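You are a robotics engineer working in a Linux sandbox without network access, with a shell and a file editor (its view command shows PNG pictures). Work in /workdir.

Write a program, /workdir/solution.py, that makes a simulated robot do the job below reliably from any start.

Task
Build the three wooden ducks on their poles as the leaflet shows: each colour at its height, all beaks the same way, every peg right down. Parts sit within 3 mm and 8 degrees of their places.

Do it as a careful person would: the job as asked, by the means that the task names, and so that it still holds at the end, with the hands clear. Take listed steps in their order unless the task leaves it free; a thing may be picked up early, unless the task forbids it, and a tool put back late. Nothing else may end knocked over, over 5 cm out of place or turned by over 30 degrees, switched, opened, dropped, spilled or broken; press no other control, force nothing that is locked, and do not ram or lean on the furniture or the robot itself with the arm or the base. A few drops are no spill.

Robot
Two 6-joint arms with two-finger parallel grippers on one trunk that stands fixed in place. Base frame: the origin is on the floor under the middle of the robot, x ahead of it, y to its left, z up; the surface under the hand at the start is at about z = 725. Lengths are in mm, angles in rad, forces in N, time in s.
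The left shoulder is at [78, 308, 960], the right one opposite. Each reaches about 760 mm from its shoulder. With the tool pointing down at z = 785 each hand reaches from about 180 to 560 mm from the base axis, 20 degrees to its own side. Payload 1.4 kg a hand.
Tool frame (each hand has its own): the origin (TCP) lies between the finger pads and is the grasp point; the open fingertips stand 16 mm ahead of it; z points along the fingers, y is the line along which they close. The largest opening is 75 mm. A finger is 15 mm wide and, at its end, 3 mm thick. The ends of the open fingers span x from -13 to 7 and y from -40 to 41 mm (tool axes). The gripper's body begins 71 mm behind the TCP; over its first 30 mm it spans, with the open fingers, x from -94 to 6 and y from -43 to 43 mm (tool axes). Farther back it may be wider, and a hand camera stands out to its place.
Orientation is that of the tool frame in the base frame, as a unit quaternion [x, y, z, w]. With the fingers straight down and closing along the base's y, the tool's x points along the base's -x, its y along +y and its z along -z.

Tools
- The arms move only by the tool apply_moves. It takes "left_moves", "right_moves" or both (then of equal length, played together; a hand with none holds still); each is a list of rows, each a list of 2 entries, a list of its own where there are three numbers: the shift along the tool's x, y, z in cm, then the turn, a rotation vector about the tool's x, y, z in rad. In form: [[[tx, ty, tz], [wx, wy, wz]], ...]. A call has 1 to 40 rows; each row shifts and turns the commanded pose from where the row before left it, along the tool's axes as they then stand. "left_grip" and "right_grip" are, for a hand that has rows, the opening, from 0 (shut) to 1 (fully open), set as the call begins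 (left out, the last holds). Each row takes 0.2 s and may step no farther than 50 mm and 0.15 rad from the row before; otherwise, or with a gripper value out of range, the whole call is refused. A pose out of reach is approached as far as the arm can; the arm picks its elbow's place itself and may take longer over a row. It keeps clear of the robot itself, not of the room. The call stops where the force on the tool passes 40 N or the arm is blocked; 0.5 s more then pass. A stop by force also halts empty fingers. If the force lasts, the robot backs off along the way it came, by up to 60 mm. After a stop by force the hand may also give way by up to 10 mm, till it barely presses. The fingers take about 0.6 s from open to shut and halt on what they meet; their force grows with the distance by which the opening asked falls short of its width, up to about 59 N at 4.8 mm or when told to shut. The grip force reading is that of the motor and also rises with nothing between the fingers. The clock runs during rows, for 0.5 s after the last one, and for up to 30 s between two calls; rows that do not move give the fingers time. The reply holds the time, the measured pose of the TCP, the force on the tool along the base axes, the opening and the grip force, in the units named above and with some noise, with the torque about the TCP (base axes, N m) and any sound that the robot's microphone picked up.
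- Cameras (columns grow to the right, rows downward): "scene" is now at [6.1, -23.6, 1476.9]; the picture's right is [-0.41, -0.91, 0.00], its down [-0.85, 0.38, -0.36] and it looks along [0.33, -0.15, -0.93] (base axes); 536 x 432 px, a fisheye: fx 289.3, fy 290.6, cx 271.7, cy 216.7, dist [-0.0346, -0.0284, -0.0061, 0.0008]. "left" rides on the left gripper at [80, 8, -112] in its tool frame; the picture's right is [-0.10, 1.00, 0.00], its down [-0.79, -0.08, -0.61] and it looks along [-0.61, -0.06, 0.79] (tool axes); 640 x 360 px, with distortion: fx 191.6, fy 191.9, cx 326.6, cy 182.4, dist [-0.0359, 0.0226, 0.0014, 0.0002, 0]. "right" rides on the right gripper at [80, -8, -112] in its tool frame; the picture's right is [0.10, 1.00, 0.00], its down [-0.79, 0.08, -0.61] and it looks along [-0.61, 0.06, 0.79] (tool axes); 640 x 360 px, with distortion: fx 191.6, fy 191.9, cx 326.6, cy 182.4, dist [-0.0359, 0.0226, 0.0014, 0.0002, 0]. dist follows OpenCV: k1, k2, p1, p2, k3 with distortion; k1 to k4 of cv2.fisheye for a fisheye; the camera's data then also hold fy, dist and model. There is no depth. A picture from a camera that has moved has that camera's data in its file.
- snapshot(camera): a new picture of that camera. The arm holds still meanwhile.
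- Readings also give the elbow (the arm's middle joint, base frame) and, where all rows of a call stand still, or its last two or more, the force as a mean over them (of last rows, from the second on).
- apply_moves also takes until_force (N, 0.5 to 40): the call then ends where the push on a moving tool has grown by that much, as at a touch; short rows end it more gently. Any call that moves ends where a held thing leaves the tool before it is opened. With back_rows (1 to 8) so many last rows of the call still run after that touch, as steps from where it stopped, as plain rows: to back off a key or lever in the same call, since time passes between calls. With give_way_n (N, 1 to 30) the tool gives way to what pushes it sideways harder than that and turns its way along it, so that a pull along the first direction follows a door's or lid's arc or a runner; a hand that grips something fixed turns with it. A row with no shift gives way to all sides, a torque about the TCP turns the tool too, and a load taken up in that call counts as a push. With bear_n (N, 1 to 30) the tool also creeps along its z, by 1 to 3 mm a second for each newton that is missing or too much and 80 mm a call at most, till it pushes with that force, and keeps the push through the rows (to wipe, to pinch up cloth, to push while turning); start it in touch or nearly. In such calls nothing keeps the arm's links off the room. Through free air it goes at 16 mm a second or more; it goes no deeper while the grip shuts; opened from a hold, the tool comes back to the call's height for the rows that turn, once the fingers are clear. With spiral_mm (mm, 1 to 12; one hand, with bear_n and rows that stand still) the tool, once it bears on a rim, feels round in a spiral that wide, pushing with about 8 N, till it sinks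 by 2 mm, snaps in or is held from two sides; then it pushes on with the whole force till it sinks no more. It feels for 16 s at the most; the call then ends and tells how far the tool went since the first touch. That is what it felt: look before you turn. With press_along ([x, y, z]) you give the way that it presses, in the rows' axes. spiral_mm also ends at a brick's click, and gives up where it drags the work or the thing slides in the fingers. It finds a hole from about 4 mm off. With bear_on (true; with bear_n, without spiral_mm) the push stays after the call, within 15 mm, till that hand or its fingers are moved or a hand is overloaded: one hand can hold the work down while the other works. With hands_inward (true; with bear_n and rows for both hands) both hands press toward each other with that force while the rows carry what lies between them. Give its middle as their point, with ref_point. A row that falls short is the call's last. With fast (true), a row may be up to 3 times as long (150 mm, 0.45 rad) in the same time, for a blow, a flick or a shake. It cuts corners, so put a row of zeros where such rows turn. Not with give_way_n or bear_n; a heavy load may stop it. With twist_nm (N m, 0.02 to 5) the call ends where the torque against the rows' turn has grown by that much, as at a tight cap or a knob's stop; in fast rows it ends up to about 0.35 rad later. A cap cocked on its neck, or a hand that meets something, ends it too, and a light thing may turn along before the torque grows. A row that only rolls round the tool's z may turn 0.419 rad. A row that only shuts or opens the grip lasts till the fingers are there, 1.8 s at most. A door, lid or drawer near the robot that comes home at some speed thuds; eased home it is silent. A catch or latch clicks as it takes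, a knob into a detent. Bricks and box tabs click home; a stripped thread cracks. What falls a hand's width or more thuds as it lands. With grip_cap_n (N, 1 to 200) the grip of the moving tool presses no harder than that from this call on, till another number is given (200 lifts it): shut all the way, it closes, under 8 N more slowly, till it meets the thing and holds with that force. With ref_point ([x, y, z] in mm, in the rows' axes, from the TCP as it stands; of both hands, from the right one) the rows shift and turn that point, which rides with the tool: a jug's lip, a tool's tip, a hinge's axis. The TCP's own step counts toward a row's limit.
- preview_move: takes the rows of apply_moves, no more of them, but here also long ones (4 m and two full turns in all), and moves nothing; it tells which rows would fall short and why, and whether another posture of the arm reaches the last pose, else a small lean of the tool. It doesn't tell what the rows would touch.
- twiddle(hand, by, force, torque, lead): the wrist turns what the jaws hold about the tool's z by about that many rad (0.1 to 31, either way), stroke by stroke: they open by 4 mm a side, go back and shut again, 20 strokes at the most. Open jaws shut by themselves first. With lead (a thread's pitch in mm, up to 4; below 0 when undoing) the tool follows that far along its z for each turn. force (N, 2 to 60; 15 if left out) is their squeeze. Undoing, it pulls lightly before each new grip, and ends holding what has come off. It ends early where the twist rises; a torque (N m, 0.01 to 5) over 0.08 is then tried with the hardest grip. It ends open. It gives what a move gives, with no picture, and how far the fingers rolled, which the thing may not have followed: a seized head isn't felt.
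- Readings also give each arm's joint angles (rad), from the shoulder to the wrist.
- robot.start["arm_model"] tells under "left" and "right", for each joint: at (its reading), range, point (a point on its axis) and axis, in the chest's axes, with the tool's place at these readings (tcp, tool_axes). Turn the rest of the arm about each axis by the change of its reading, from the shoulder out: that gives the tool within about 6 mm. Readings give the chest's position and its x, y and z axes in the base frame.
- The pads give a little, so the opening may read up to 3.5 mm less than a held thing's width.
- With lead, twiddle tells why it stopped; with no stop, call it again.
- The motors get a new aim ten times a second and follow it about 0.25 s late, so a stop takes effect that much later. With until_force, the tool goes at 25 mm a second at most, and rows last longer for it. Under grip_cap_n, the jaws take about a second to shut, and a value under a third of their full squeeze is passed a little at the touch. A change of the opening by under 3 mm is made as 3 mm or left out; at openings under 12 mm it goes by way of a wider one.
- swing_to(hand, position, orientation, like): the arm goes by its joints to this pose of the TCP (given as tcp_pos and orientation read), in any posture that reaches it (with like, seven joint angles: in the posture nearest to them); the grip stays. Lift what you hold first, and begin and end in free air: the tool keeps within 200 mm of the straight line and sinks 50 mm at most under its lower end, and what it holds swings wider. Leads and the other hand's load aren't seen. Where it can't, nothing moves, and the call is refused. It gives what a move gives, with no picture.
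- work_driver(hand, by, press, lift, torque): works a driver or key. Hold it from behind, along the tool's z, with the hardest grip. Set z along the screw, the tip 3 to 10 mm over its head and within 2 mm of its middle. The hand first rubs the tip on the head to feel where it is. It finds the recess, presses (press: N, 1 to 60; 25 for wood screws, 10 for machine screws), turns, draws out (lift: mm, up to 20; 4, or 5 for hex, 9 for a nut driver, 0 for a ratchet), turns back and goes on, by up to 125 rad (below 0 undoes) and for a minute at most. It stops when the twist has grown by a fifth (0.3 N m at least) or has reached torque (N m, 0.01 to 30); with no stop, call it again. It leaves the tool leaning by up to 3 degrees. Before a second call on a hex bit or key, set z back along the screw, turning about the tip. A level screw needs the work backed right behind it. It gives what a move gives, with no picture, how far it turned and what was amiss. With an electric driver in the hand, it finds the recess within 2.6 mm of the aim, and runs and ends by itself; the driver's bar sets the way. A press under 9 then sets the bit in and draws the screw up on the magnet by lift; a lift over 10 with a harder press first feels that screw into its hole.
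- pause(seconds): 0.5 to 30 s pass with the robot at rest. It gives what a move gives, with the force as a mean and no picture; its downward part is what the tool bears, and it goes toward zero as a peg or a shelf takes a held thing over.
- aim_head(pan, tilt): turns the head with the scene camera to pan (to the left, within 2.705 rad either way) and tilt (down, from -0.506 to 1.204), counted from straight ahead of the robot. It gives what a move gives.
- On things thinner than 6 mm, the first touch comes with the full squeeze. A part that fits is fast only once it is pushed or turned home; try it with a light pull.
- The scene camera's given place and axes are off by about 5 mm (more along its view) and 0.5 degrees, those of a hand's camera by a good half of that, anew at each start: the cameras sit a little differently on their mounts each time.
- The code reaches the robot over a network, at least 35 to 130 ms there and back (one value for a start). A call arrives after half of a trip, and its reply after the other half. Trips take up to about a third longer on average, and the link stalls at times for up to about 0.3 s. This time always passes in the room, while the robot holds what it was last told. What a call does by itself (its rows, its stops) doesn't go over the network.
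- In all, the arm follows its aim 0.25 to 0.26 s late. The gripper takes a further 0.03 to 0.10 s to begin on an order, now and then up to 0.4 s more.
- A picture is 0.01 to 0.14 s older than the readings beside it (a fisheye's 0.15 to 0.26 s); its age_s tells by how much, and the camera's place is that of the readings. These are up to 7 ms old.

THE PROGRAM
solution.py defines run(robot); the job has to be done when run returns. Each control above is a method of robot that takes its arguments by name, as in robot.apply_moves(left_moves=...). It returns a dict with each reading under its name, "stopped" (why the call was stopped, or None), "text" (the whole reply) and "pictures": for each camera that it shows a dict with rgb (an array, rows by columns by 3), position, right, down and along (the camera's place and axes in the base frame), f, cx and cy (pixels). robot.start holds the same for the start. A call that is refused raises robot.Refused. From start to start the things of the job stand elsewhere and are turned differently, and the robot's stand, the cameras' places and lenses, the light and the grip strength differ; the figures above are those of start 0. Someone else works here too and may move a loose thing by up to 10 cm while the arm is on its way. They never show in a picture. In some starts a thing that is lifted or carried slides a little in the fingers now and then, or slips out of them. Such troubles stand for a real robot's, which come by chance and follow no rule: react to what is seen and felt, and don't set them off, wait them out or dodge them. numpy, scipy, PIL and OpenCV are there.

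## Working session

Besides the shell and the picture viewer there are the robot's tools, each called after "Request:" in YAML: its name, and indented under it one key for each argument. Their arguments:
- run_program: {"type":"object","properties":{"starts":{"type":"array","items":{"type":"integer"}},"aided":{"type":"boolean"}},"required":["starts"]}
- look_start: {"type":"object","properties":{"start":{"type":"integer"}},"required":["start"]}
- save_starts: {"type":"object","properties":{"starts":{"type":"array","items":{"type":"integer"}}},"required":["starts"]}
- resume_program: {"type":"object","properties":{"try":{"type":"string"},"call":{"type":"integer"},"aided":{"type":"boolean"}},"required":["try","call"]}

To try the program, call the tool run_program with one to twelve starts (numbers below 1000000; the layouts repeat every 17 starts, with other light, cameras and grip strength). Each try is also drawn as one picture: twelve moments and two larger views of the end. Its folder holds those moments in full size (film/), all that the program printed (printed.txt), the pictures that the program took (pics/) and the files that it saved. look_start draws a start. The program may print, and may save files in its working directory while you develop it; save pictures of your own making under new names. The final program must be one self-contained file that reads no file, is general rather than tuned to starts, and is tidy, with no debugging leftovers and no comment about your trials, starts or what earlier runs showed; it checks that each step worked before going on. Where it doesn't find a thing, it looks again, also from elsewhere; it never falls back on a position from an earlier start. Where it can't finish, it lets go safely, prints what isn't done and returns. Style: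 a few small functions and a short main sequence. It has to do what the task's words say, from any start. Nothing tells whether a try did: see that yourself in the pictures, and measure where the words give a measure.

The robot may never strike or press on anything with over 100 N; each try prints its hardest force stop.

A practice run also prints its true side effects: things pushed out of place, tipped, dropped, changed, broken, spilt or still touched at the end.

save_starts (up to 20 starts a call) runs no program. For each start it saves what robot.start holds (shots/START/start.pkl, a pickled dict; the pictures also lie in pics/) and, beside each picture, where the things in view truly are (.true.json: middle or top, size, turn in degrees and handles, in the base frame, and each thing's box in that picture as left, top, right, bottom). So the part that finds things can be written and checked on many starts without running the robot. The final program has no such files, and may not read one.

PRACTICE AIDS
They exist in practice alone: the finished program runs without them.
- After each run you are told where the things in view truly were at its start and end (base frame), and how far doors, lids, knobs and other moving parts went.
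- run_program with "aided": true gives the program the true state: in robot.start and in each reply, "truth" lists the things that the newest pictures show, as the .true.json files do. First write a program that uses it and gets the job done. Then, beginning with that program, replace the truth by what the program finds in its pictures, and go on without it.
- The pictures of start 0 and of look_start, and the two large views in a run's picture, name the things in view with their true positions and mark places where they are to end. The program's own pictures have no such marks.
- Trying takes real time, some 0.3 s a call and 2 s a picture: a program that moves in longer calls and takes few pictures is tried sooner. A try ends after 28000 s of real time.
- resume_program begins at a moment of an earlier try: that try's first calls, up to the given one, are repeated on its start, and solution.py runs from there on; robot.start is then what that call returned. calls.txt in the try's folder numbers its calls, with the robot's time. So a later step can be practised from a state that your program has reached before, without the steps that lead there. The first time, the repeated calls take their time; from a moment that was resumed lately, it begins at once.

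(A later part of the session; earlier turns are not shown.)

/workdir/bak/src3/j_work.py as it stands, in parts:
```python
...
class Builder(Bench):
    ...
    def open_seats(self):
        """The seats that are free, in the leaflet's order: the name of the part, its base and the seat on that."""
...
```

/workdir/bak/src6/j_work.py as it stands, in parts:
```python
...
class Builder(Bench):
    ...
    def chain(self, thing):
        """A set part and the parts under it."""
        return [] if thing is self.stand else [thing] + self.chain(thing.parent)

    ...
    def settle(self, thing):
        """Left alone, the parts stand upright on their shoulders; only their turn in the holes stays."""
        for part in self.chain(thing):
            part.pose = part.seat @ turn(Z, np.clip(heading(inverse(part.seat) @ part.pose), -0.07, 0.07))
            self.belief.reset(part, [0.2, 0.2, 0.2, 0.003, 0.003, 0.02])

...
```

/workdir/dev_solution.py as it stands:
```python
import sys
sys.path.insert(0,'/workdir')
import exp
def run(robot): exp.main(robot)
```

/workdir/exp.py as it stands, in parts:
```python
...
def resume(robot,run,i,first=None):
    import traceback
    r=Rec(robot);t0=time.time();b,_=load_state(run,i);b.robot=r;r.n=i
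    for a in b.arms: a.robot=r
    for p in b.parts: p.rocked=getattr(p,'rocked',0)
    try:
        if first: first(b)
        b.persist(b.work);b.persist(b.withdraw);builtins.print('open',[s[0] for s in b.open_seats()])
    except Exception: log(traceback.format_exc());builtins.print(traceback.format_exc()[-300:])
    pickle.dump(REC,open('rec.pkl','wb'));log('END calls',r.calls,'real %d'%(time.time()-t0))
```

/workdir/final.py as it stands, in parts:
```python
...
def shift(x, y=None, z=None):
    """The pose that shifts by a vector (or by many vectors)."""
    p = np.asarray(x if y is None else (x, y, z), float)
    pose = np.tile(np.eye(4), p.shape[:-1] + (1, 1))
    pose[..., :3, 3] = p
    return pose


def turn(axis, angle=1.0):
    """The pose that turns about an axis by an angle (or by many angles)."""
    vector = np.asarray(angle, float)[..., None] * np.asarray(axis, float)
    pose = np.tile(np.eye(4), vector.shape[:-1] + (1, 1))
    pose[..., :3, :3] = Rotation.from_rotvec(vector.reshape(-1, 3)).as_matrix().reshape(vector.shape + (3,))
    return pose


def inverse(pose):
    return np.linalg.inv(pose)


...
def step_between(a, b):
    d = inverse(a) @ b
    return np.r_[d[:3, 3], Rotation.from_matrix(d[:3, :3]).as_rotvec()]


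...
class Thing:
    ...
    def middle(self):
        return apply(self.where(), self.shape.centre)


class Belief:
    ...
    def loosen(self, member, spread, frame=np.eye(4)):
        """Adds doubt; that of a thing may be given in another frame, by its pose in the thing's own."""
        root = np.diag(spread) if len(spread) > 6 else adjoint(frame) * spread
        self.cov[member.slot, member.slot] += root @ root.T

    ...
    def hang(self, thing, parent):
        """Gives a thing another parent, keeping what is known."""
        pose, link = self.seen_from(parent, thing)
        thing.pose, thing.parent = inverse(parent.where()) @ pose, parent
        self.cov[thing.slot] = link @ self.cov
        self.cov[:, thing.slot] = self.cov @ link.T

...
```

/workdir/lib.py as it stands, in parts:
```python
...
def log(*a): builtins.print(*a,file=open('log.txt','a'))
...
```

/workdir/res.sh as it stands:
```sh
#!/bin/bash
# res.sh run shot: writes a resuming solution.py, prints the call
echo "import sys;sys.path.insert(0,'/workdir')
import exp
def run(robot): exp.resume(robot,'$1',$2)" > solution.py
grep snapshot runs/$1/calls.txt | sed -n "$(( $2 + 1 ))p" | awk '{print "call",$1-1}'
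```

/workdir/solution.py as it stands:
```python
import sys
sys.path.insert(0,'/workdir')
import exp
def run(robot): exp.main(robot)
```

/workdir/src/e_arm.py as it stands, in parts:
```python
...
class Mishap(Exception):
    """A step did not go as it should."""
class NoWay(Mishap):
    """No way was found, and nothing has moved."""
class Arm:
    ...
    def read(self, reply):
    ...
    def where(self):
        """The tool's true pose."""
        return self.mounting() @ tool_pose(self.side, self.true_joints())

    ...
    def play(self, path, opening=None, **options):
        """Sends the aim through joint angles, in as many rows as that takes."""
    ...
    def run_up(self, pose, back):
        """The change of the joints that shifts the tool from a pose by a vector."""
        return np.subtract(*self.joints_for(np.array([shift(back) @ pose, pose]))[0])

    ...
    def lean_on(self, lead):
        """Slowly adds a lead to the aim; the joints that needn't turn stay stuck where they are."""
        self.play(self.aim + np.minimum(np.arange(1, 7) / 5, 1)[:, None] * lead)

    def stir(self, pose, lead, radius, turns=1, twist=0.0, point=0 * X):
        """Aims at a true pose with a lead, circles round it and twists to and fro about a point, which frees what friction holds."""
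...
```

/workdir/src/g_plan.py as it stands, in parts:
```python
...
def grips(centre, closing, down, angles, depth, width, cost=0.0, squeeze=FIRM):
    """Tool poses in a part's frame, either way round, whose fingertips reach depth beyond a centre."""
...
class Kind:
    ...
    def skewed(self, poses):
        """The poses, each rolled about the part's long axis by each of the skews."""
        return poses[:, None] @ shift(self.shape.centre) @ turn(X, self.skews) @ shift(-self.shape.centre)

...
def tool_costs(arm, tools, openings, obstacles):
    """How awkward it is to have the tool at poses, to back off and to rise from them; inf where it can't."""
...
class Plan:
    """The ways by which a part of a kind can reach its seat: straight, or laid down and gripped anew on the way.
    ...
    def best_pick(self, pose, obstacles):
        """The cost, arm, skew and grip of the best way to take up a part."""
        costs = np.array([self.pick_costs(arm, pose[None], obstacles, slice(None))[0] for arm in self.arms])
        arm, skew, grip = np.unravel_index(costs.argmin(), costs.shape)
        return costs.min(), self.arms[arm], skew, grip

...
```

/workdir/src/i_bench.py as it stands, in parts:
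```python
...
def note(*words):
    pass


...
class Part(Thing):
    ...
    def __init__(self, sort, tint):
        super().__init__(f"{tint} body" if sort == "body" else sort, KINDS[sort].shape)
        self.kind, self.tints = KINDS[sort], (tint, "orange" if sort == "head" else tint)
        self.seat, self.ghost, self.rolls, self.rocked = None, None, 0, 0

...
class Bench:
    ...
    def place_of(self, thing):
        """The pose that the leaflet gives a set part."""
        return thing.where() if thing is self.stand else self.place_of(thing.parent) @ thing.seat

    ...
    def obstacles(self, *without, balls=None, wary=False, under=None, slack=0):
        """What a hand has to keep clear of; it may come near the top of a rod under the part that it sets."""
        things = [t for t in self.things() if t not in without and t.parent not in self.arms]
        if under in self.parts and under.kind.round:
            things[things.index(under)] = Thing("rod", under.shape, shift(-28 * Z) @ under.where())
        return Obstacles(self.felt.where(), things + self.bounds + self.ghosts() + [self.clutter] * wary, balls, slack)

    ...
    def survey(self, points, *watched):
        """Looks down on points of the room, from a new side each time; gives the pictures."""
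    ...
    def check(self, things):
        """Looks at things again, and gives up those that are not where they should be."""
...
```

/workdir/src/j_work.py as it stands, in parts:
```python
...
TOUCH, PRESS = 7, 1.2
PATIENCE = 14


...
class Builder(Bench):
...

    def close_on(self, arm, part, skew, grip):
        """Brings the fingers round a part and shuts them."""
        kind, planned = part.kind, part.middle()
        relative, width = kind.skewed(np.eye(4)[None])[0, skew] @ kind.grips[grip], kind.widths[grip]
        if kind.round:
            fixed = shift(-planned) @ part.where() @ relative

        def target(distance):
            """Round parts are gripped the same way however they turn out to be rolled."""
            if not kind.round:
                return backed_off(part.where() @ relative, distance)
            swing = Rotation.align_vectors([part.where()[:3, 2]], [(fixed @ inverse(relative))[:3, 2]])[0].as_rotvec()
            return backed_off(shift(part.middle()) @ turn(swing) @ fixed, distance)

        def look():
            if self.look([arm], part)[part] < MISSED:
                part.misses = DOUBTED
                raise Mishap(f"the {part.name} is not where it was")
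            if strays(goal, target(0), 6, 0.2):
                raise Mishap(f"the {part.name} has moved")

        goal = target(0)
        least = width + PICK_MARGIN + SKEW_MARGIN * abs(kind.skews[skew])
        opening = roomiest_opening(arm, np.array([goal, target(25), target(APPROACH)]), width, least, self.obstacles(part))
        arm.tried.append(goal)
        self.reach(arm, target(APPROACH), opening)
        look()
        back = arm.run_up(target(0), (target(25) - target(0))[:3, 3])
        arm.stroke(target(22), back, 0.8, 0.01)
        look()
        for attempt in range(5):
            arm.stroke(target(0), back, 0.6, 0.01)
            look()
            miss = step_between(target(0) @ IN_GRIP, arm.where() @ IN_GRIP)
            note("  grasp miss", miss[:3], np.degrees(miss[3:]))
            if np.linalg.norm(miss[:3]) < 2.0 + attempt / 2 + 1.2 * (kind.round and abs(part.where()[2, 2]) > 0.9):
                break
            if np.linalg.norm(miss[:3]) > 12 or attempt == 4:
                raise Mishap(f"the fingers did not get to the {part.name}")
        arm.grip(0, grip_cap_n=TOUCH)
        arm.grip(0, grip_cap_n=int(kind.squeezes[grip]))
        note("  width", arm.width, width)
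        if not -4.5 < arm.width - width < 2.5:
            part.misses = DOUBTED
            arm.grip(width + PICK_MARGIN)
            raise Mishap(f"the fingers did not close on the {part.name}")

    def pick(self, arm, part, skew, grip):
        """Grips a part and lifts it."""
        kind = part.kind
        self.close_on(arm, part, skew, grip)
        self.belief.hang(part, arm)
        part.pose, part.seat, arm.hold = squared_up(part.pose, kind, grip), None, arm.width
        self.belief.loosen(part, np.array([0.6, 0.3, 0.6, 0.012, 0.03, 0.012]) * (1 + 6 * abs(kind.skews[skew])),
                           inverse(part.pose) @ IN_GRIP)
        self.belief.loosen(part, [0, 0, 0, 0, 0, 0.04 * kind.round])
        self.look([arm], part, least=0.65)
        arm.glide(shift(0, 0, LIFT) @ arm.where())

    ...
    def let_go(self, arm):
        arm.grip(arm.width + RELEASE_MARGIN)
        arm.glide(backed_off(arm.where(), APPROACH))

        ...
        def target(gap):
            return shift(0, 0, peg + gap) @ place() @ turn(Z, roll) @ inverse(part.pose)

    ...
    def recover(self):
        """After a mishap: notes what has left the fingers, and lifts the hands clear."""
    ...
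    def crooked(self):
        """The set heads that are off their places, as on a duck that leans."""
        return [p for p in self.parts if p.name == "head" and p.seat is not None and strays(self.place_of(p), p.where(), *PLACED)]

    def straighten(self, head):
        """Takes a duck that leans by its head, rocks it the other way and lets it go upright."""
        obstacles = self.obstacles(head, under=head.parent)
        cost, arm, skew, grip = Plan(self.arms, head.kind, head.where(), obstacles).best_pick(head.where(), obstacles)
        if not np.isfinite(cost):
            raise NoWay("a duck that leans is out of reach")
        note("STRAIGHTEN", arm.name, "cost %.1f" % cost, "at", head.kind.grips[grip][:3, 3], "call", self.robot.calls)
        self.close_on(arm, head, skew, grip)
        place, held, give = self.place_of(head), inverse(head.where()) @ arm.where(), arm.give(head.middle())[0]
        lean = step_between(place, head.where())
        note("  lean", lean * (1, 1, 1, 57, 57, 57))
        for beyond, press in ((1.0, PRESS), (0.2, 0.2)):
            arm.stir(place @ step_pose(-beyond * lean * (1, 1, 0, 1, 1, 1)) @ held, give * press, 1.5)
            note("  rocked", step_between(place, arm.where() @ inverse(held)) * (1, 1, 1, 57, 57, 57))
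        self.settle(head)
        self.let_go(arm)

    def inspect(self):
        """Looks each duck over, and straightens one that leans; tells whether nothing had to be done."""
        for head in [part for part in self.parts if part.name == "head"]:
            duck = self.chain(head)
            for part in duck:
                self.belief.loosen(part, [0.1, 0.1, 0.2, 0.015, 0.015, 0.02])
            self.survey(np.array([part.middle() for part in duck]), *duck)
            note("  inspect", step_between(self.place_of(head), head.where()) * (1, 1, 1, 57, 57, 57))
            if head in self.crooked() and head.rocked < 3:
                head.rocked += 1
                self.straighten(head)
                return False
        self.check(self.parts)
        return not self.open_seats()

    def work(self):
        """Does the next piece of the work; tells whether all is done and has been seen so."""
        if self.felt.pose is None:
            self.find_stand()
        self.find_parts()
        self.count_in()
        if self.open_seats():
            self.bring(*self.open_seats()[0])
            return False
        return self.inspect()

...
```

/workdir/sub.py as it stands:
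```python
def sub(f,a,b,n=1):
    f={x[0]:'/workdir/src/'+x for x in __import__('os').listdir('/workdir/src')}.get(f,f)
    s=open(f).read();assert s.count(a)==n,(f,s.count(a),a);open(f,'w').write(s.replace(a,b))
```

```bash
cd /workdir; cat > e3.py <<'EOF'
from sub import sub
import re
s=open('src/j_work.py').read()
a=s.index('    def close_on(');b=s.index('        if kind.round:\n            fixed')
s=s[:a]+'''    def approach(self, arm, part, relative, width, least):
        """Brings the fingers, opened to at least so much, round a width of a part; relative is the tool's pose on it."""
        kind, planned = part.kind, part.middle()
'''+s[b:]
s=s.replace('''        least = width + PICK_MARGIN + SKEW_MARGIN * abs(kind.skews[skew])
''','')
a=s.index('''                break
            if np.linalg.norm(miss[:3]) > 12''');b=s.index('        self.belief.hang(part, arm)')
s=s[:a]+'''                return
            if np.linalg.norm(miss[:3]) > 12:
                break
        raise Mishap(f"the fingers did not get to the {part.name}")

    def pick(self, arm, part, skew, grip):
        """Grips a part and lifts it."""
        kind, width = part.kind, part.kind.widths[grip]
        relative = kind.skewed(np.eye(4)[None])[0, skew] @ kind.grips[grip]
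        self.approach(arm, part, relative, width, width + PICK_MARGIN + SKEW_MARGIN * abs(kind.skews[skew]))
        arm.grip(0, grip_cap_n=TOUCH)
        arm.grip(0, grip_cap_n=int(kind.squeezes[grip]))
        note("  width", arm.width, width)
        if not -4.5 < arm.width - width < 2.5:
            part.misses = DOUBTED
            arm.grip(width + PICK_MARGIN)
            raise Mishap(f"the fingers did not close on the {part.name}")
'''+s[b:]
a=s.index('    def straighten(');b=s.index('    def work(')
s=s[:a]+'''    def straighten(self, head):
        """Nudges a duck that leans forward by its beak, and gives way so slowly that it stays upright."""
        lengthwise = abs(head.kind.grips[:, 0, 1]) > 0.9
        relatives, length = head.kind.grips[lengthwise], head.kind.widths[lengthwise][0]
        costs = np.array([tool_costs(arm, head.where() @ relatives, 75, self.obstacles(head)) for arm in self.arms])
        if not np.isfinite(costs.min()):
            raise NoWay("a duck that leans is out of reach")
        side, grip = np.unravel_index(costs.argmin(), costs.shape)
        arm = self.arms[side]
        note("STRAIGHTEN", arm.name, "cost %.1f" % costs.min(), "at", relatives[grip][:3, 3], "call", self.robot.calls)
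        self.approach(arm, head, relatives[grip], length, 75)
        start, goal = arm.aim, self.place_of(head) @ shift((length - arm.width) / 2 - NUDGE, 0, 0) @ relatives[grip]
        for _ in range(3):
            arm.lean_on(arm.run_up(arm.where(), (goal - arm.where())[:3, 3]))
            note("  nudged", (arm.where() - goal)[:3, 3])
        arm.play(np.linspace(arm.aim, start, 40))
        self.settle(head)
        self.let_go(arm)

    def inspect(self):
        """Looks each duck over and sees to one that is not as it should be; tells whether all are."""
        for head in [part for part in self.parts if part.name == "head"]:
            duck = self.chain(head)
            for part in duck:
                self.belief.loosen(part, [0.1, 0.1, 0.2, 0.015, 0.015, 0.02])
            self.survey(np.array([part.middle() for part in duck]), *duck)
            note("  inspect", step_between(self.place_of(head), head.where()) * (1, 1, 1, 57, 57, 57))
            leans = step_between(self.place_of(head), head.where())[0] > LEANING
            if head.mended < 4 and (leans or head in self.crooked()):
                head.mended += 1
                (self.straighten if leans else self.unseat)(head)
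                return False
        self.check(self.parts)
        return not self.open_seats()

'''+s[b:]
s=s.replace('''PATIENCE = 14
''','''LEANING, NUDGE = 1.3, 2.0
PATIENCE = 14
''')
open('src/j_work.py','w').write(s)
sub('i','self.rolls, self.rocked =','self.rolls, self.mended =')
sub_=open('exp.py').read().replace("p.rocked=getattr(p,'rocked',0)","p.mended=getattr(p,'mended',0)");open('exp.py','w').write(sub_)
EOF
python3 e3.py; sed -n 25,85p src/j_work.py; sed -n 336,345p runs/045_start93/log.txt | cut -c1-120
```

```text
    """Takes up the parts, lays them down and sets them."""

    def approach(self, arm, part, relative, width, least):
        """Brings the fingers, opened to at least so much, round a width of a part; relative is the tool's pose on it."""
        kind, planned = part.kind, part.middle()
        if kind.round:
            fixed = shift(-planned) @ part.where() @ relative

        def target(distance):
            """Round parts are gripped the same way however they turn out to be rolled."""
            if not kind.round:
                return backed_off(part.where() @ relative, distance)
            swing = Rotation.align_vectors([part.where()[:3, 2]], [(fixed @ inverse(relative))[:3, 2]])[0].as_rotvec()
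            return backed_off(shift(part.middle()) @ turn(swing) @ fixed, distance)

        def look():
            if self.look([arm], part)[part] < MISSED:
                part.misses = DOUBTED
                raise Mishap(f"the {part.name} is not where it was")
            if strays(goal, target(0), 6, 0.2):
                raise Mishap(f"the {part.name} has moved")

        goal = target(0)
        opening = roomiest_opening(arm, np.array([goal, target(25), target(APPROACH)]), width, least, self.obstacles(part))
        arm.tried.append(goal)
        self.reach(arm, target(APPROACH), opening)
        look()
        back = arm.run_up(target(0), (target(25) - target(0))[:3, 3])
        arm.stroke(target(22), back, 0.8, 0.01)
        look()
        for attempt in range(5):
            arm.stroke(target(0), back, 0.6, 0.01)
            look()
            miss = step_between(target(0) @ IN_GRIP, arm.where() @ IN_GRIP)
            note("  grasp miss", miss[:3], np.degrees(miss[3:]))
            if np.linalg.norm(miss[:3]) < 2.0 + attempt / 2 + 1.2 * (kind.round and abs(part.where()[2, 2]) > 0.9):
                return
            if np.linalg.norm(miss[:3]) > 12:
                break
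        raise Mishap(f"the fingers did not get to the {part.name}")

    def pick(self, arm, part, skew, grip):
        """Grips a part and lifts it."""
        kind, width = part.kind, part.kind.widths[grip]
        relative = kind.skewed(np.eye(4)[None])[0, skew] @ kind.grips[grip]
        self.approach(arm, part, relative, width, width + PICK_MARGIN + SKEW_MARGIN * abs(kind.skews[skew]))
        arm.grip(0, grip_cap_n=TOUCH)
        arm.grip(0, grip_cap_n=int(kind.squeezes[grip]))
        note("  width", arm.width, width)
        if not -4.5 < arm.width - width < 2.5:
            part.misses = DOUBTED
            arm.grip(width + PICK_MARGIN)
            raise Mishap(f"the fingers did not close on the {part.name}")
        self.belief.hang(part, arm)
        part.pose, part.seat, arm.hold = squared_up(part.pose, kind, grip), None, arm.width
        self.belief.loosen(part, np.array([0.6, 0.3, 0.6, 0.012, 0.03, 0.012]) * (1 + 6 * abs(kind.skews[skew])),
                           inverse(part.pose) @ IN_GRIP)
        self.belief.loosen(part, [0, 0, 0, 0, 0, 0.04 * kind.round])
        self.look([arm], part, least=0.65)
        arm.glide(shift(0, 0, LIFT) @ arm.where())

  inspect [-0.78 -1.17  1.05  2.39 -0.69 -0.56]
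      again head 0.67 -> 0.68 83 -> 83
    shot 215 l [ 0.4 -1.5 -0.1] felt 1.00 stand 0.99 long pol 1.00 yellow b 0.93 head 0.67 neck 0.98 t 0.8
      again head 0.20 -> 0.20 6 -> 6
      again neck 0.17 -> 0.17 6 -> 6
    shot 216 r [-0.6 -3.6 -0.5] felt 0.98 stand 0.94 long pol 0.84 yellow b 0.78 head 0.20 neck 0.17 t 1.7
  inspect [ 3.04 -1.98 -0.68  2.03  1.11 -0.68]
STRAIGHTEN left cost 0.6 at [ 9.1   9.61 11.55] call 500
    shot 217 l [-0.   0.8 -0.3] head 0.90 t 0.4
    shot 218 l [-1.  -1.5 -0.1] felt 0.97 head 0.84 t 0.5
```

```bash
cd /workdir; cat > x_nudge.py <<'EOF'
import exp,lib
from lib import *
def tr(b,tag):
    T=b.robot.truth or []
    log('TRUTH',tag,[(t['name'][-4:],[int(v) for v in t['centre']],int(t['tilt'])) for t in T if t['centre'][2]>950 or 'yellow' in t['name'] or 'long' in t['name']])
def measure(b,head,tag):
    duck=b.chain(head)
    for part in duck: b.belief.loosen(part,[0.1,0.1,0.2,0.015,0.015,0.02])
    b.survey(np.array([p.middle() for p in duck]),*duck)
    log('MEASURED',tag,step_between(b.place_of(head),head.where())[:3]);tr(b,tag)
def tip(b,head):
    lengthwise=abs(head.kind.grips[:,0,1])>0.9
    rel=head.kind.grips[lengthwise];costs=np.array([tool_costs(arm,head.where()@rel,75,b.obstacles(head)) for arm in b.arms])
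    side,grip=np.unravel_index(costs.argmin(),costs.shape);arm=b.arms[side]
    b.approach(arm,head,rel[grip],42.2,75)
    start,goal=arm.aim,b.place_of(head)@shift((arm.width-42.2)/2+9,0,0)@rel[grip]
    for _ in range(3): arm.lean_on(arm.run_up(arm.where(),(goal-arm.where())[:3,3]))
    arm.play(np.linspace(arm.aim,start,40));b.settle(head);b.let_go(arm)
def first(b):
    head=max([p for p in b.parts if p.name=='head'],key=lambda p:p.middle()[2])
    for k in range(N):
        try:
            measure(b,head,'before');b.straighten(head);measure(b,head,'after')
            if k<N-1: tip(b,head)
        except Mishap as e: log('MISHAP',e);b.recover()
N=6
EOF
./res.sh 045_start93 215; echo "import sys;sys.path.insert(0,'/workdir')
import exp,x_nudge
def run(robot): exp.resume(robot,'045_start93',215,x_nudge.first)" > solution.py
```

```text
call 496
```

Request:
resume_program:
  try: "045_start93"
  call: 496
  aided: true

```text
start 93: the program ran to its end; ended at 1886 s after 224 calls; force stops 0; side effects: none; picture: runs/046_start93/film.png
truly, at the start (base frame, mm): short pole middle [400.0, -295.0, 783.0], turned -90.0 degrees; red duck body middle [489.0, 284.0, 750.0], turned 175.0 degrees; duck neck middle [359.0, -34.0, 762.0], turned -19.0 degrees; duck head middle [342.0, 242.0, 734.0], turned -100.0 degrees; long pole middle [400.0, -355.0, 813.0], turned -90.0 degrees; yellow duck body middle [384.0, 67.0, 750.0], turned 0.0 degrees; duck neck middle [534.0, -357.0, 762.0], turned -134.0 degrees; duck head middle [359.0, 333.0, 743.0], turned -118.0 degrees; middle pole middle [400.0, -235.0, 798.0], turned -90.0 degrees; blue duck body middle [494.0, 222.0, 750.0], turned -15.0 degrees; duck neck middle [369.0, -432.0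, 753.0], turned 27.0 degrees; duck head middle [388.0, 173.0, 743.0], turned 27.0 degrees; walnut stand middle [510.0, -15.0, 749.0], turned -90.0 degrees; duck kit board middle [500.0, -15.0, 736.0], turned -90.0 degrees
truly, at the end (base frame, mm): short pole middle [509.0, 81.0, 799.0], turned -91.0 degrees; red duck body middle [509.0, 75.0, 850.0], turned -91.0 degrees; duck neck middle [510.0, 101.0, 876.0], turned 89.0 degrees; duck head middle [509.0, 14.0, 963.0], turned -86.0 degrees; long pole middle [509.0, -15.0, 829.0], turned 0.0 degrees; yellow duck body middle [510.0, -21.0, 910.0], turned -89.0 degrees; duck neck middle [509.0, 5.0, 936.0], turned -89.0 degrees; duck head middle [510.0, -83.0, 933.0], turned -90.0 degrees; middle pole middle [509.0, -113.0, 814.0], turned -90.0 degrees; blue duck body middle [509.0, -119.0, 880.0], turned -90.0 degrees; duck neck middle [510.0, -93.0, 906.0], turned 90.0 degrees; duck head middle [511.0, 111.0, 903.0], turned -91.0 degrees
truly, parts that move: ginger sweet carton back flap turns from 0 (shut) to 108 (open) degrees: 106 at the start, 106 to 106 on the way, 106 at the end; ginger sweet carton left flap turns from 0 (shut) to 108 (open) degrees: 100 at the start, 100 to 100 on the way, 100 at the end
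open []
```

```bash
cd /workdir; grep "TRUTH\|MEASURED\|STRAIGHT\|nudged\|MISHAP\|inspect\|Error" runs/046_start93/log.txt | cut -c1-150
```

```text
MEASURED before [ 4.57 -2.56 -3.88]
TRUTH before [('head', [510, 18, 963], 1), ('pole', [509, -14, 829], 1), ('body', [510, -19, 911], 1)]
STRAIGHTEN left cost 0.5 at [ 9.1   7.01 14.75] call 5
  nudged [ 0.61  4.4  -5.72]
  nudged [ 0.43  0.12 -1.01]
  nudged [ 0.06 -0.25 -0.91]
MEASURED after [ 3.43 -0.41  0.15]
TRUTH after [('head', [509, 17, 963], 1), ('pole', [510, -14, 829], 1), ('body', [510, -19, 911], 1)]
MEASURED before [9.36 0.8  0.39]
TRUTH before [('head', [508, 25, 962], 3), ('pole', [509, -12, 829], 3), ('body', [509, -14, 911], 3)]
STRAIGHTEN right cost 0.6 at [ 9.1   7.01 14.75] call 41
  nudged [  0.11   0.71 -13.72]
  nudged [ 0.34 -1.2  -4.54]
  nudged [-0.53 -0.92 -1.56]
MEASURED after [-0.22 -0.67  0.58]
TRUTH after [('head', [509, 14, 963], 0), ('pole', [509, -15, 829], 0), ('body', [510, -21, 910], 0)]
MEASURED before [ 9.44 -1.96 -1.01]
TRUTH before [('head', [509, 24, 962], 3), ('pole', [509, -12, 829], 3), ('body', [510, -14, 911], 3)]
STRAIGHTEN left cost 1.3 at [ 9.1   5.21 16.9 ] call 73
  nudged [ 3.62  1.99 -2.46]
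  nudged [-0.12 -0.2  -2.4 ]
  nudged [-0.22 -0.09 -1.1 ]
MEASURED after [ 3.92 -1.31 -1.31]
TRUTH after [('head', [508, 18, 963], 2), ('pole', [509, -14, 829], 1), ('body', [509, -19, 911], 2)]
MEASURED before [ 3.63 -0.92  0.2 ]
TRUTH before [('head', [509, 18, 963], 1), ('pole', [509, -14, 829], 1), ('body', [510, -19, 911], 1)]
STRAIGHTEN left cost 2.0 at [ 9.1 11.1  6. ] call 107
  nudged [6.01 1.2  2.23]
  nudged [ 1.99 -2.28  2.37]
  nudged [-0.11 -0.62 -1.24]
MEASURED after [ 0.22 -0.99  0.2 ]
TRUTH after [('head', [508, 14, 963], 0), ('pole', [509, -15, 829], 0), ('body', [510, -21, 910], 0)]
MEASURED before [ 9.57  0.08 -0.75]
TRUTH before [('head', [508, 24, 962], 3), ('pole', [509, -12, 829], 3), ('body', [509, -14, 911], 3)]
STRAIGHTEN left cost 2.7 at [ 9.1   7.01 14.75] call 145
  nudged [ 2.69  4.3  -6.8 ]
  nudged [ 0.87  1.32 -1.07]
  nudged [-1.1  -0.83 -0.28]
MEASURED after [ 3.53 -1.28 -0.93]
TRUTH after [('head', [508, 18, 963], 1), ('pole', [509, -14, 829], 1), ('body', [510, -19, 911], 1)]
MEASURED before [ 9.77 -0.36 -0.59]
TRUTH before [('head', [507, 24, 962], 3), ('pole', [509, -12, 829], 3), ('body', [509, -14, 911], 3)]
STRAIGHTEN right cost 3.4 at [ 9.1  10.43  9.8 ] call 181
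  nudged [ 5.59  4.29 -6.59]
  nudged [ 1.36 -0.99  1.88]
  nudged [ 0.5  -1.84 -0.05]
MEASURED after [ 0.38 -0.48  0.93]
TRUTH after [('head', [509, 14, 963], 0), ('pole', [509, -15, 829], 0), ('body', [510, -21, 910], 0)]
  inspect [-0.52 -1.23  0.73  3.02 -0.33 -0.77]
  inspect [ 0.16 -2.29 -1.45  5.27  0.23  3.77]
  inspect [-0.81 -0.12  1.44  1.61 -0.55  0.74]
```

```bash
cd /workdir; cp -r src bak/src9_nudge; cat > e4.py <<'EOF'
s=open('src/j_work.py').read()
a=s.index('    def approach(');b=s.index('        if kind.round:\n            fixed')
s=s[:a]+'''    def close_on(self, arm, part, skew, grip):
        """Brings the fingers round a part and shuts them."""
        kind, planned = part.kind, part.middle()
        relative, width = kind.skewed(np.eye(4)[None])[0, skew] @ kind.grips[grip], kind.widths[grip]
'''+s[b:]
s=s.replace('''        goal = target(0)
        opening =''','''        goal, least = target(0), width + PICK_MARGIN + SKEW_MARGIN * abs(kind.skews[skew])
        opening =''')
a=s.index('''                return
            if np.linalg.norm(miss[:3]) > 12''');b=s.index('        arm.grip(0, grip_cap_n=TOUCH)')
s=s[:a]+'''                break
            if np.linalg.norm(miss[:3]) > 12 or attempt == 4:
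                raise Mishap(f"the fingers did not get to the {part.name}")
'''+s[b:]
s=s.replace('''        self.belief.hang(part, arm)
''','''
    def pick(self, arm, part, skew, grip):
        """Grips a part and lifts it."""
        kind = part.kind
        self.close_on(arm, part, skew, grip)
        self.belief.hang(part, arm)
''')
a=s.index('    def straighten(');b=s.index('    def inspect(')
s=s[:a]+'''    def straighten(self, head):
        """Takes a duck that leans forward by its head and tips it back through the play of its pole. That shifts
        the peg to the back of its hole, where it keeps the duck upright."""
        obstacles = self.obstacles(head, under=head.parent)
        cost, arm, skew, grip = Plan(self.arms, head.kind, head.where(), obstacles).best_pick(head.where(), obstacles)
        if not np.isfinite(cost):
            raise NoWay("a duck that leans is out of reach")
        note("STRAIGHTEN", arm.name, "cost %.1f" % cost, "at", head.kind.grips[grip][:3, 3], "call", self.robot.calls)
        self.close_on(arm, head, skew, grip)
        foot, give = self.place_of(self.chain(head)[-1]), arm.give(head.middle())[0]
        upright = self.place_of(head) @ inverse(head.where()) @ arm.where()
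        for tilt in (PEG_PLAY, PEG_PLAY / 8):
            arm.stir(foot @ turn(Y, -tilt) @ inverse(foot) @ upright, give * 0.3, 1)
            note("  rocked", (arm.where() - upright)[:3, 3])
        self.settle(head)
        self.let_go(arm)

'''+s[b:]
s=s.replace('LEANING, NUDGE = 1.3, 2.0','LEANING, PEG_PLAY = 1.3, 0.06')
open('src/j_work.py','w').write(s)
s=open('x_nudge.py').read()
a=s.index('def tip(');b=s.index('def first(')
s=s[:a]+'''def tip(b,head,k):
    lib.PEG_PLAY=-0.03*(1+k%2);_s=Arm.stir;n=[0]
    def once(s,*a):
        n[0]+=1
        if n[0]==1: _s(s,*a)
    Arm.stir=once;b.straighten(head);Arm.stir=_s;lib.PEG_PLAY=0.06
'''+s[b:].replace('tip(b,head)','tip(b,head,k)').replace('N=6','N=8').replace("        try:\n","        for a in b.arms: a.tried=a.tried[-2:]\n        try:\n")
open('x_nudge.py','w').write(s)
EOF
python3 e4.py; python3 -c "import x_nudge"
```

```text
(no output)
```

Request:
resume_program:
  try: "045_start93"
  call: 496
  aided: true

```text
start 93: the program ran to its end; ended at 2019 s after 291 calls; force stops 0; side effects: none; picture: runs/047_start93/film.png
truly, at the start (base frame, mm): short pole middle [400.0, -295.0, 783.0], turned -90.0 degrees; red duck body middle [489.0, 284.0, 750.0], turned 175.0 degrees; duck neck middle [359.0, -34.0, 762.0], turned -19.0 degrees; duck head middle [342.0, 242.0, 734.0], turned -100.0 degrees; long pole middle [400.0, -355.0, 813.0], turned -90.0 degrees; yellow duck body middle [384.0, 67.0, 750.0], turned 0.0 degrees; duck neck middle [534.0, -357.0, 762.0], turned -134.0 degrees; duck head middle [359.0, 333.0, 743.0], turned -118.0 degrees; middle pole middle [400.0, -235.0, 798.0], turned -90.0 degrees; blue duck body middle [494.0, 222.0, 750.0], turned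 -15.0 degrees; duck neck middle [369.0, -432.0, 753.0], turned 27.0 degrees; duck head middle [388.0, 173.0, 743.0], turned 27.0 degrees; walnut stand middle [510.0, -15.0, 749.0], turned -90.0 degrees; duck kit board middle [500.0, -15.0, 736.0], turned -90.0 degrees
truly, at the end (base frame, mm): short pole middle [509.0, 81.0, 799.0], turned -91.0 degrees; red duck body middle [509.0, 75.0, 850.0], turned -91.0 degrees; duck neck middle [510.0, 101.0, 876.0], turned 89.0 degrees; duck head middle [510.0, 14.0, 963.0], turned -91.0 degrees; long pole middle [510.0, -16.0, 829.0], turned 0.0 degrees; yellow duck body middle [510.0, -22.0, 910.0], turned -90.0 degrees; duck neck middle [510.0, 4.0, 936.0], turned -90.0 degrees; duck head middle [510.0, -83.0, 933.0], turned -91.0 degrees; middle pole middle [509.0, -112.0, 814.0], turned -90.0 degrees; blue duck body middle [509.0, -119.0, 880.0], turned -90.0 degrees; duck neck middle [510.0, -93.0, 906.0], turned 90.0 degrees; duck head middle [511.0, 111.0, 903.0], turned -91.0 degrees
open []
```

```bash
cd /workdir; grep "TRUTH\|MEASURED\|STRAIGHT\|rocked\|MISHAP\|inspect\|Error" runs/047_start93/log.txt | cut -c1-150
```

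```text
MEASURED before [ 4.45 -2.53 -3.78]
TRUTH before [('head', [510, 18, 963], 1), ('pole', [509, -14, 829], 1), ('body', [510, -19, 911], 1)]
STRAIGHTEN left cost 0.6 at [ 9.1   9.61 11.55] call 5
  rocked [  1.76 -10.81   2.64]
  rocked [ 2.97 -2.57  1.36]
MEASURED after [-0.76 -1.52  0.59]
TRUTH after [('head', [510, 14, 963], 0), ('pole', [510, -16, 829], 0), ('body', [510, -22, 910], 0)]
STRAIGHTEN right cost 0.6 at [ 9.1   9.61 11.55] call 25
  rocked [0.97 4.88 1.02]
  rocked [0.97 4.88 1.02]
MEASURED before [ 0.14 -2.51 -0.18]
TRUTH before [('head', [511, 14, 963], 0), ('pole', [510, -15, 829], 0), ('body', [510, -22, 910], 0)]
STRAIGHTEN left cost 0.8 at [ 9.1 11.1  6. ] call 44
  rocked [  1.48 -10.05   3.31]
  rocked [-0.37 -2.35  0.11]
MEASURED after [-0.78 -1.59  0.59]
TRUTH after [('head', [511, 13, 963], 0), ('pole', [510, -16, 829], 0), ('body', [510, -22, 910], 0)]
STRAIGHTEN right cost 0.8 at [ 9.1 11.1  6. ] call 62
  rocked [ 1.98 12.14 -0.41]
  rocked [ 1.98 12.14 -0.41]
MEASURED before [ 3.98 -1.43  0.36]
TRUTH before [('head', [511, 19, 963], 1), ('pole', [510, -14, 829], 1), ('body', [510, -19, 911], 1)]
STRAIGHTEN left cost 2.2 at [ 9.1   7.13 14.5 ] call 77
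  rocked [  4.85 -11.08   2.08]
  rocked [ 3.85 -2.86  0.49]
MEASURED after [-0.26 -1.63  0.18]
TRUTH after [('head', [510, 14, 963], 0), ('pole', [510, -16, 829], 0), ('body', [510, -22, 910], 0)]
STRAIGHTEN right cost 2.8 at [-9.49  0.   12.45] call 97
  rocked [1.4  7.19 2.53]
  rocked [1.4  7.19 2.53]
MEASURED before [ 4.23 -1.27 -0.29]
TRUTH before [('head', [510, 19, 962], 3), ('pole', [510, -15, 829], 0), ('body', [510, -20, 911], 3)]
STRAIGHTEN right cost 0.6 at [ 9.1   9.61 11.55] call 112
  rocked [ 3.49 -8.76  2.88]
  rocked [ 1.37 -1.74  2.22]
MEASURED after [-0.16 -1.77 -0.31]
TRUTH after [('head', [510, 14, 963], 0), ('pole', [510, -16, 829], 0), ('body', [510, -22, 910], 0)]
STRAIGHTEN left cost 1.9 at [ 9.1  10.43  9.8 ] call 128
  rocked [ 1.64 10.57 -0.74]
  rocked [ 1.64 10.57 -0.74]
MEASURED before [ 4.43 -1.63  0.24]
TRUTH before [('head', [510, 19, 963], 1), ('pole', [510, -14, 829], 1), ('body', [510, -18, 911], 1)]
STRAIGHTEN right cost 0.8 at [ 9.1 11.1  6. ] call 147
  rocked [ 1.4  -9.73  1.79]
  rocked [ 1.41 -2.51  1.42]
MEASURED after [-0.91 -2.62  0.22]
TRUTH after [('head', [511, 13, 963], 0), ('pole', [510, -16, 829], 0), ('body', [510, -22, 910], 0)]
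STRAIGHTEN left cost 1.3 at [ 9.1  10.93  4.07] call 163
  rocked [ 0.59  5.32 -0.09]
  rocked [ 0.59  5.32 -0.09]
MEASURED before [-0.39 -0.59  1.02]
TRUTH before [('head', [511, 14, 963], 0), ('pole', [510, -15, 829], 0), ('body', [510, -22, 910], 0)]
STRAIGHTEN left cost 0.7 at [ 9.1   7.13 14.5 ] call 180
  rocked [  4.   -10.45   2.81]
  rocked [ 2.98 -2.84  1.41]
MEASURED after [ 0.04 -2.36 -0.22]
TRUTH after [('head', [510, 14, 963], 0), ('pole', [510, -16, 829], 0), ('body', [510, -22, 910], 0)]
STRAIGHTEN left cost 2.5 at [ 9.49  0.   12.45] call 200
  rocked [ 0.2   9.79 -0.93]
  rocked [ 0.2   9.79 -0.93]
MEASURED before [ 3.99 -0.73 -0.6 ]
TRUTH before [('head', [509, 18, 963], 2), ('pole', [509, -14, 829], 1), ('body', [509, -19, 911], 2)]
STRAIGHTEN left cost 0.7 at [ 9.1  10.93  7.93] call 217
  rocked [ 2.43 -9.9   5.32]
  rocked [ 1.44 -1.94  1.26]
MEASURED after [-0.29 -1.66  0.34]
TRUTH after [('head', [510, 14, 963], 0), ('pole', [510, -16, 829], 0), ('body', [510, -22, 910], 0)]
STRAIGHTEN left cost 2.8 at [ 9.1  10.93  4.07] call 235
  rocked [ 1.    6.95 -0.35]
  rocked [ 1.    6.95 -0.35]
MEASURED before [ 4.64 -0.82 -0.65]
TRUTH before [('head', [510, 19, 962], 3), ('pole', [510, -15, 829], 1), ('body', [510, -20, 911], 3)]
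STRAIGHTEN left cost 0.6 at [ 9.1   8.5  13.13] call 252
  rocked [  2.45 -10.76   2.68]
  rocked [ 3.98 -3.68  1.33]
MEASURED after [-0.03 -2.16 -0.41]
TRUTH after [('head', [510, 14, 963], 0), ('pole', [510, -16, 829], 0), ('body', [510, -22, 910], 0)]
  inspect [-0.47 -0.98  0.99  2.89  0.5  -1.57]
  inspect [ 0.12 -1.14  0.37  2.7  -0.89  0.02]
  inspect [-0.04 -0.49  1.06  2.29 -0.83  0.6 ]
```

```bash
cd /workdir; sed -i 's/LEANING, PEG_PLAY = 1.3, 0.06/LEANING, PEG_PLAY = 1.0, 0.06/' src/j_work.py; cp dev_solution.py solution.py; grep -n -A70 "^  after" runs/045_start97/log.txt | grep -A60 -m1 "cannot be" | grep -v DEV | cut -c1-150 | head -50; grep -n -B4 -A3 "cannot be" runs/045_start89/log.txt | cut -c1-150
```

```text
405-MISHAP the head cannot be brought to its place call 531
406-      again head 0.65 -> 0.78 79 -> 88
407-    shot 225 l [-1.5 -1.5  1.9] felt 0.98 stand 0.89 head 0.65 t 1.6
408-    shot 226 l [ 0.  -1.5  0.4] felt 0.99 stand 0.81 head 0.82 t 0.5
409-MISHAP the head cannot be brought to its place call 537
410-    shot 227 l [0.2 0.1 0.5] felt 0.89 stand 0.76 head 0.82 t 0.5
411-    shot 228 l [ 1.2 -0.5  0.8] felt 0.94 stand 0.88 head 0.81 t 0.6
412-MISHAP the head cannot be brought to its place call 542
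413-      again stand 0.68 -> 0.79 64 -> 73
414-    shot 229 l [-0.6 -1.2 -0.2] felt 1.00 stand 0.68 head 0.76 t 1.0
415-    shot 230 l [-0.2  0.9  0.2] felt 1.00 stand 0.73 head 0.84 t 0.2
416-MISHAP the head cannot be brought to its place call 547
417-    shot 231 l [0.7 0.2 0.6] felt 1.00 stand 0.71 head 0.81 t 0.3
418-    shot 232 l [ 0.5 -2.3  0.6] felt 1.00 head 0.81 t 0.2
419-MISHAP the head cannot be brought to its place call 552
420-    shot 233 l [-0.4  0.  -0.7] felt 0.96 stand 0.92 head 0.79 t 0.5
421-    shot 234 l [-0.2  0.2  0.7] felt 1.00 head 0.76 t 0.3
422-MISHAP the head cannot be brought to its place call 557
423-      again stand 0.64 -> 0.82 42 -> 47
424-    shot 235 l [ 0.1  0.8 -0.4] felt 1.00 stand 0.64 head 0.85 t 0.4
425-    shot 236 l [-0.5 -0.8 -0.4] felt 0.99 stand 0.82 head 0.82 t 0.6
426-MISHAP the head cannot be brought to its place call 562
427-    shot 237 l [ 0.2  0.8 -0.5] felt 0.97 stand 0.73 head 0.85 t 0.3
428-      again stand 0.57 -> 0.79 69 -> 84
429-      again head 0.61 -> 0.77 72 -> 89
430-    shot 238 l [-0.6 -0.9  0. ] felt 0.99 stand 0.74 head 0.77 t 1.7
431-MISHAP the head cannot be brought to its place call 567
432-    shot 239 l [ 0.  -0.  -0.2] felt 0.86 stand 0.84 head 0.86 t 0.3
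433-    shot 240 l [-0.2 -1.2  0.7] felt 1.00 stand 0.73 head 0.77 t 0.3
434-MISHAP the head cannot be brought to its place call 572
435-    shot 241 l [0.9 0.1 0.5] felt 1.00 stand 0.75 head 0.82 t 0.4
436-      again stand 0.43 -> 0.74 21 -> 45
437-    shot 242 l [ 0.6  0.4 -0.3] felt 1.00 stand 0.74 head 0.78 t 0.5
438-PICK head left cost 6.1 level 2 skew 0.00 at [ 9.1  -7.01 14.75] z [ 0.44  0.25 -0.86] call 577
439-    shot 243 l [-0.7 -1.2 -1. ] felt 1.00 stand 0.92 head 0.94 t 0.2
440-    shot 244 l [-0.8 -1.2  0.1] felt 1.00 stand 0.94 head 0.87 t 0.1
441-    shot 245 l [-0.4 -0.6  0.2] felt 1.00 head 0.80 t 0.2
442-  grasp miss [ 1.1   0.52 -2.81] [ 0.14 -0.05 -0.02]
443-    shot 246 l [-0.1  0.   0.2] felt 1.00 head 0.92 t 0.1
444-  grasp miss [ 0.46 -0.53 -2.61] [ 0.11  0.1  -0.13]
445-    shot 247 l [-0.1 -0.1  0.1] felt 1.00 head 0.82 t 0.2
446-  grasp miss [ 1.48  0.78 -2.69] [0.05 0.37 0.3 ]
447-    shot 248 l [-0.1 -0.3  0.1] felt 1.00 head 0.87 t 0.2
448-  grasp miss [ 1.39  2.16 -2.92] [-0.28  0.42  0.09]
449-    shot 249 l [-0.1 -0.1  0.1] felt 1.00 head 0.84 t 0.1
450-  grasp miss [ 0.9  -1.32 -2.2 ] [0.26 0.18 0.11]
451-  width 42.0 42.2
452-    shot 250 l [-0.4 -0.2 -0.1] felt 1.00 head 0.82 t 0.1
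453-TO 336 cost 3.1 [418.8  216.43 740.45] z [-0.12 -0.47 -0.87] call 595
454-      again stand 0.64 -> 0.75 55 -> 66
468-    shot 238 r [0.5 1.3 0.1] felt 0.97 stand 0.81 t 0.6
469-      again stand 0.65 -> 0.65 98 -> 100
470-    shot 239 r [2.1 1.3 0.2] felt 0.98 stand 0.65 t 0.9
471-  found neck 0.63 [ 597.58 -296.26  740.25] -0.00
472:MISHAP the neck cannot be brought to its place call 585
473-      again neck 0.58 -> 0.59 54 -> 55
474-    shot 240 r [-0.5  0.1  0.1] felt 1.00 stand 0.70 neck 0.58 t 1.2
475-      again neck 0.58 -> 0.58 49 -> 49
476-    shot 241 r [ 1.   1.9 -0.1] felt 0.82 stand 0.86 neck 0.58 t 1.2
477:MISHAP the neck cannot be brought to its place call 590
478-      again stand 0.68 -> 0.69 192 -> 192
479-      again neck 0.61 -> 0.42 52 -> 33
480-    shot 242 r [ 0.2 -2.1  0.9] felt 0.92 stand 0.68 neck 0.61 t 1.7
```

```bash
cd /workdir && ls && wc -l src/*.py && cat build.py && cat dev_solution.py
```

```text
__pycache__
ba.py
bak
bt.py
build.py
calib.pkl
cams.pkl
dev.py
dev_solution.py
dry.py
e1.py
e2.py
e3.py
e4.py
exp.py
exp2.py
exp3.py
f29.sh
fdry.sh
feas.py
fin.py
final.py
ins.py
jam.py
kin.py
layouts.py
lg.sh
lib.py
masks.pkl
mem.py
old
ov.py
pics
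plot.py
poses.pkl
reach.py
replay.py
res.sh
runs
s3.py
shots
show.py
sk.py
sm.sh
sol_build.py
solution.py
src
start0
sub.py
t13.py
t14.py
t15.py
t16.py
t17.py
t20.py
t21.py
t22.py
t23.py
t24.py
t25.py
t26.py
t27.py
t28.py
t29.py
t3.py
t30.py
t31.py
t32.py
t33.py
t34.py
t35.py
t36.py
t37.py
t38.py
t39.py
t40.py
t41.py
t42.py
t43.py
t44.py
t45.py
t46.py
t47.py
t48.py
t49.py
t5.py
t50.py
t51.py
t6.py
t7.py
t8.py
tr.py
v
views8.pkl
vis.py
x_nudge.py
zo.py
   127 src/a_geom.py
   122 src/b_shapes.py
   146 src/c_view.py
   127 src/d_map.py
   156 src/e_arm.py
    63 src/f_room.py
   257 src/g_plan.py
   177 src/h_find.py
   335 src/i_bench.py
   389 src/j_work.py
  1899 total
# builds the self-contained program from src/, without the notes
import glob,ast,re,sys
s=''.join(open(f).read() for f in sorted(glob.glob('/workdir/src/*.py')));lines=s.split('\n');drop=set()
for n in ast.walk(ast.parse(s)):
    if isinstance(n,ast.Expr) and isinstance(n.value,ast.Call) and getattr(n.value.func,'id','')=='note': drop|=set(range(n.lineno-1,n.end_lineno))
    if isinstance(n,ast.FunctionDef) and n.name in('note','twist'): drop|=set(range(n.lineno-1,n.end_lineno+(2 if n.name=='note' else 1)))
s='\n'.join(l for k,l in enumerate(lines) if k not in drop)
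s=re.sub(r'\n+# -----',r'\n\n\n# -----',s)
compile(s,'solution','exec');assert 'note(' not in s and 'robot.calls' not in s
open(sys.argv[1] if len(sys.argv)>1 else '/workdir/final.py','w').write(s);print(s.count('\n'),'lines')
import sys
sys.path.insert(0,'/workdir')
import exp
def run(robot): exp.main(robot)
```

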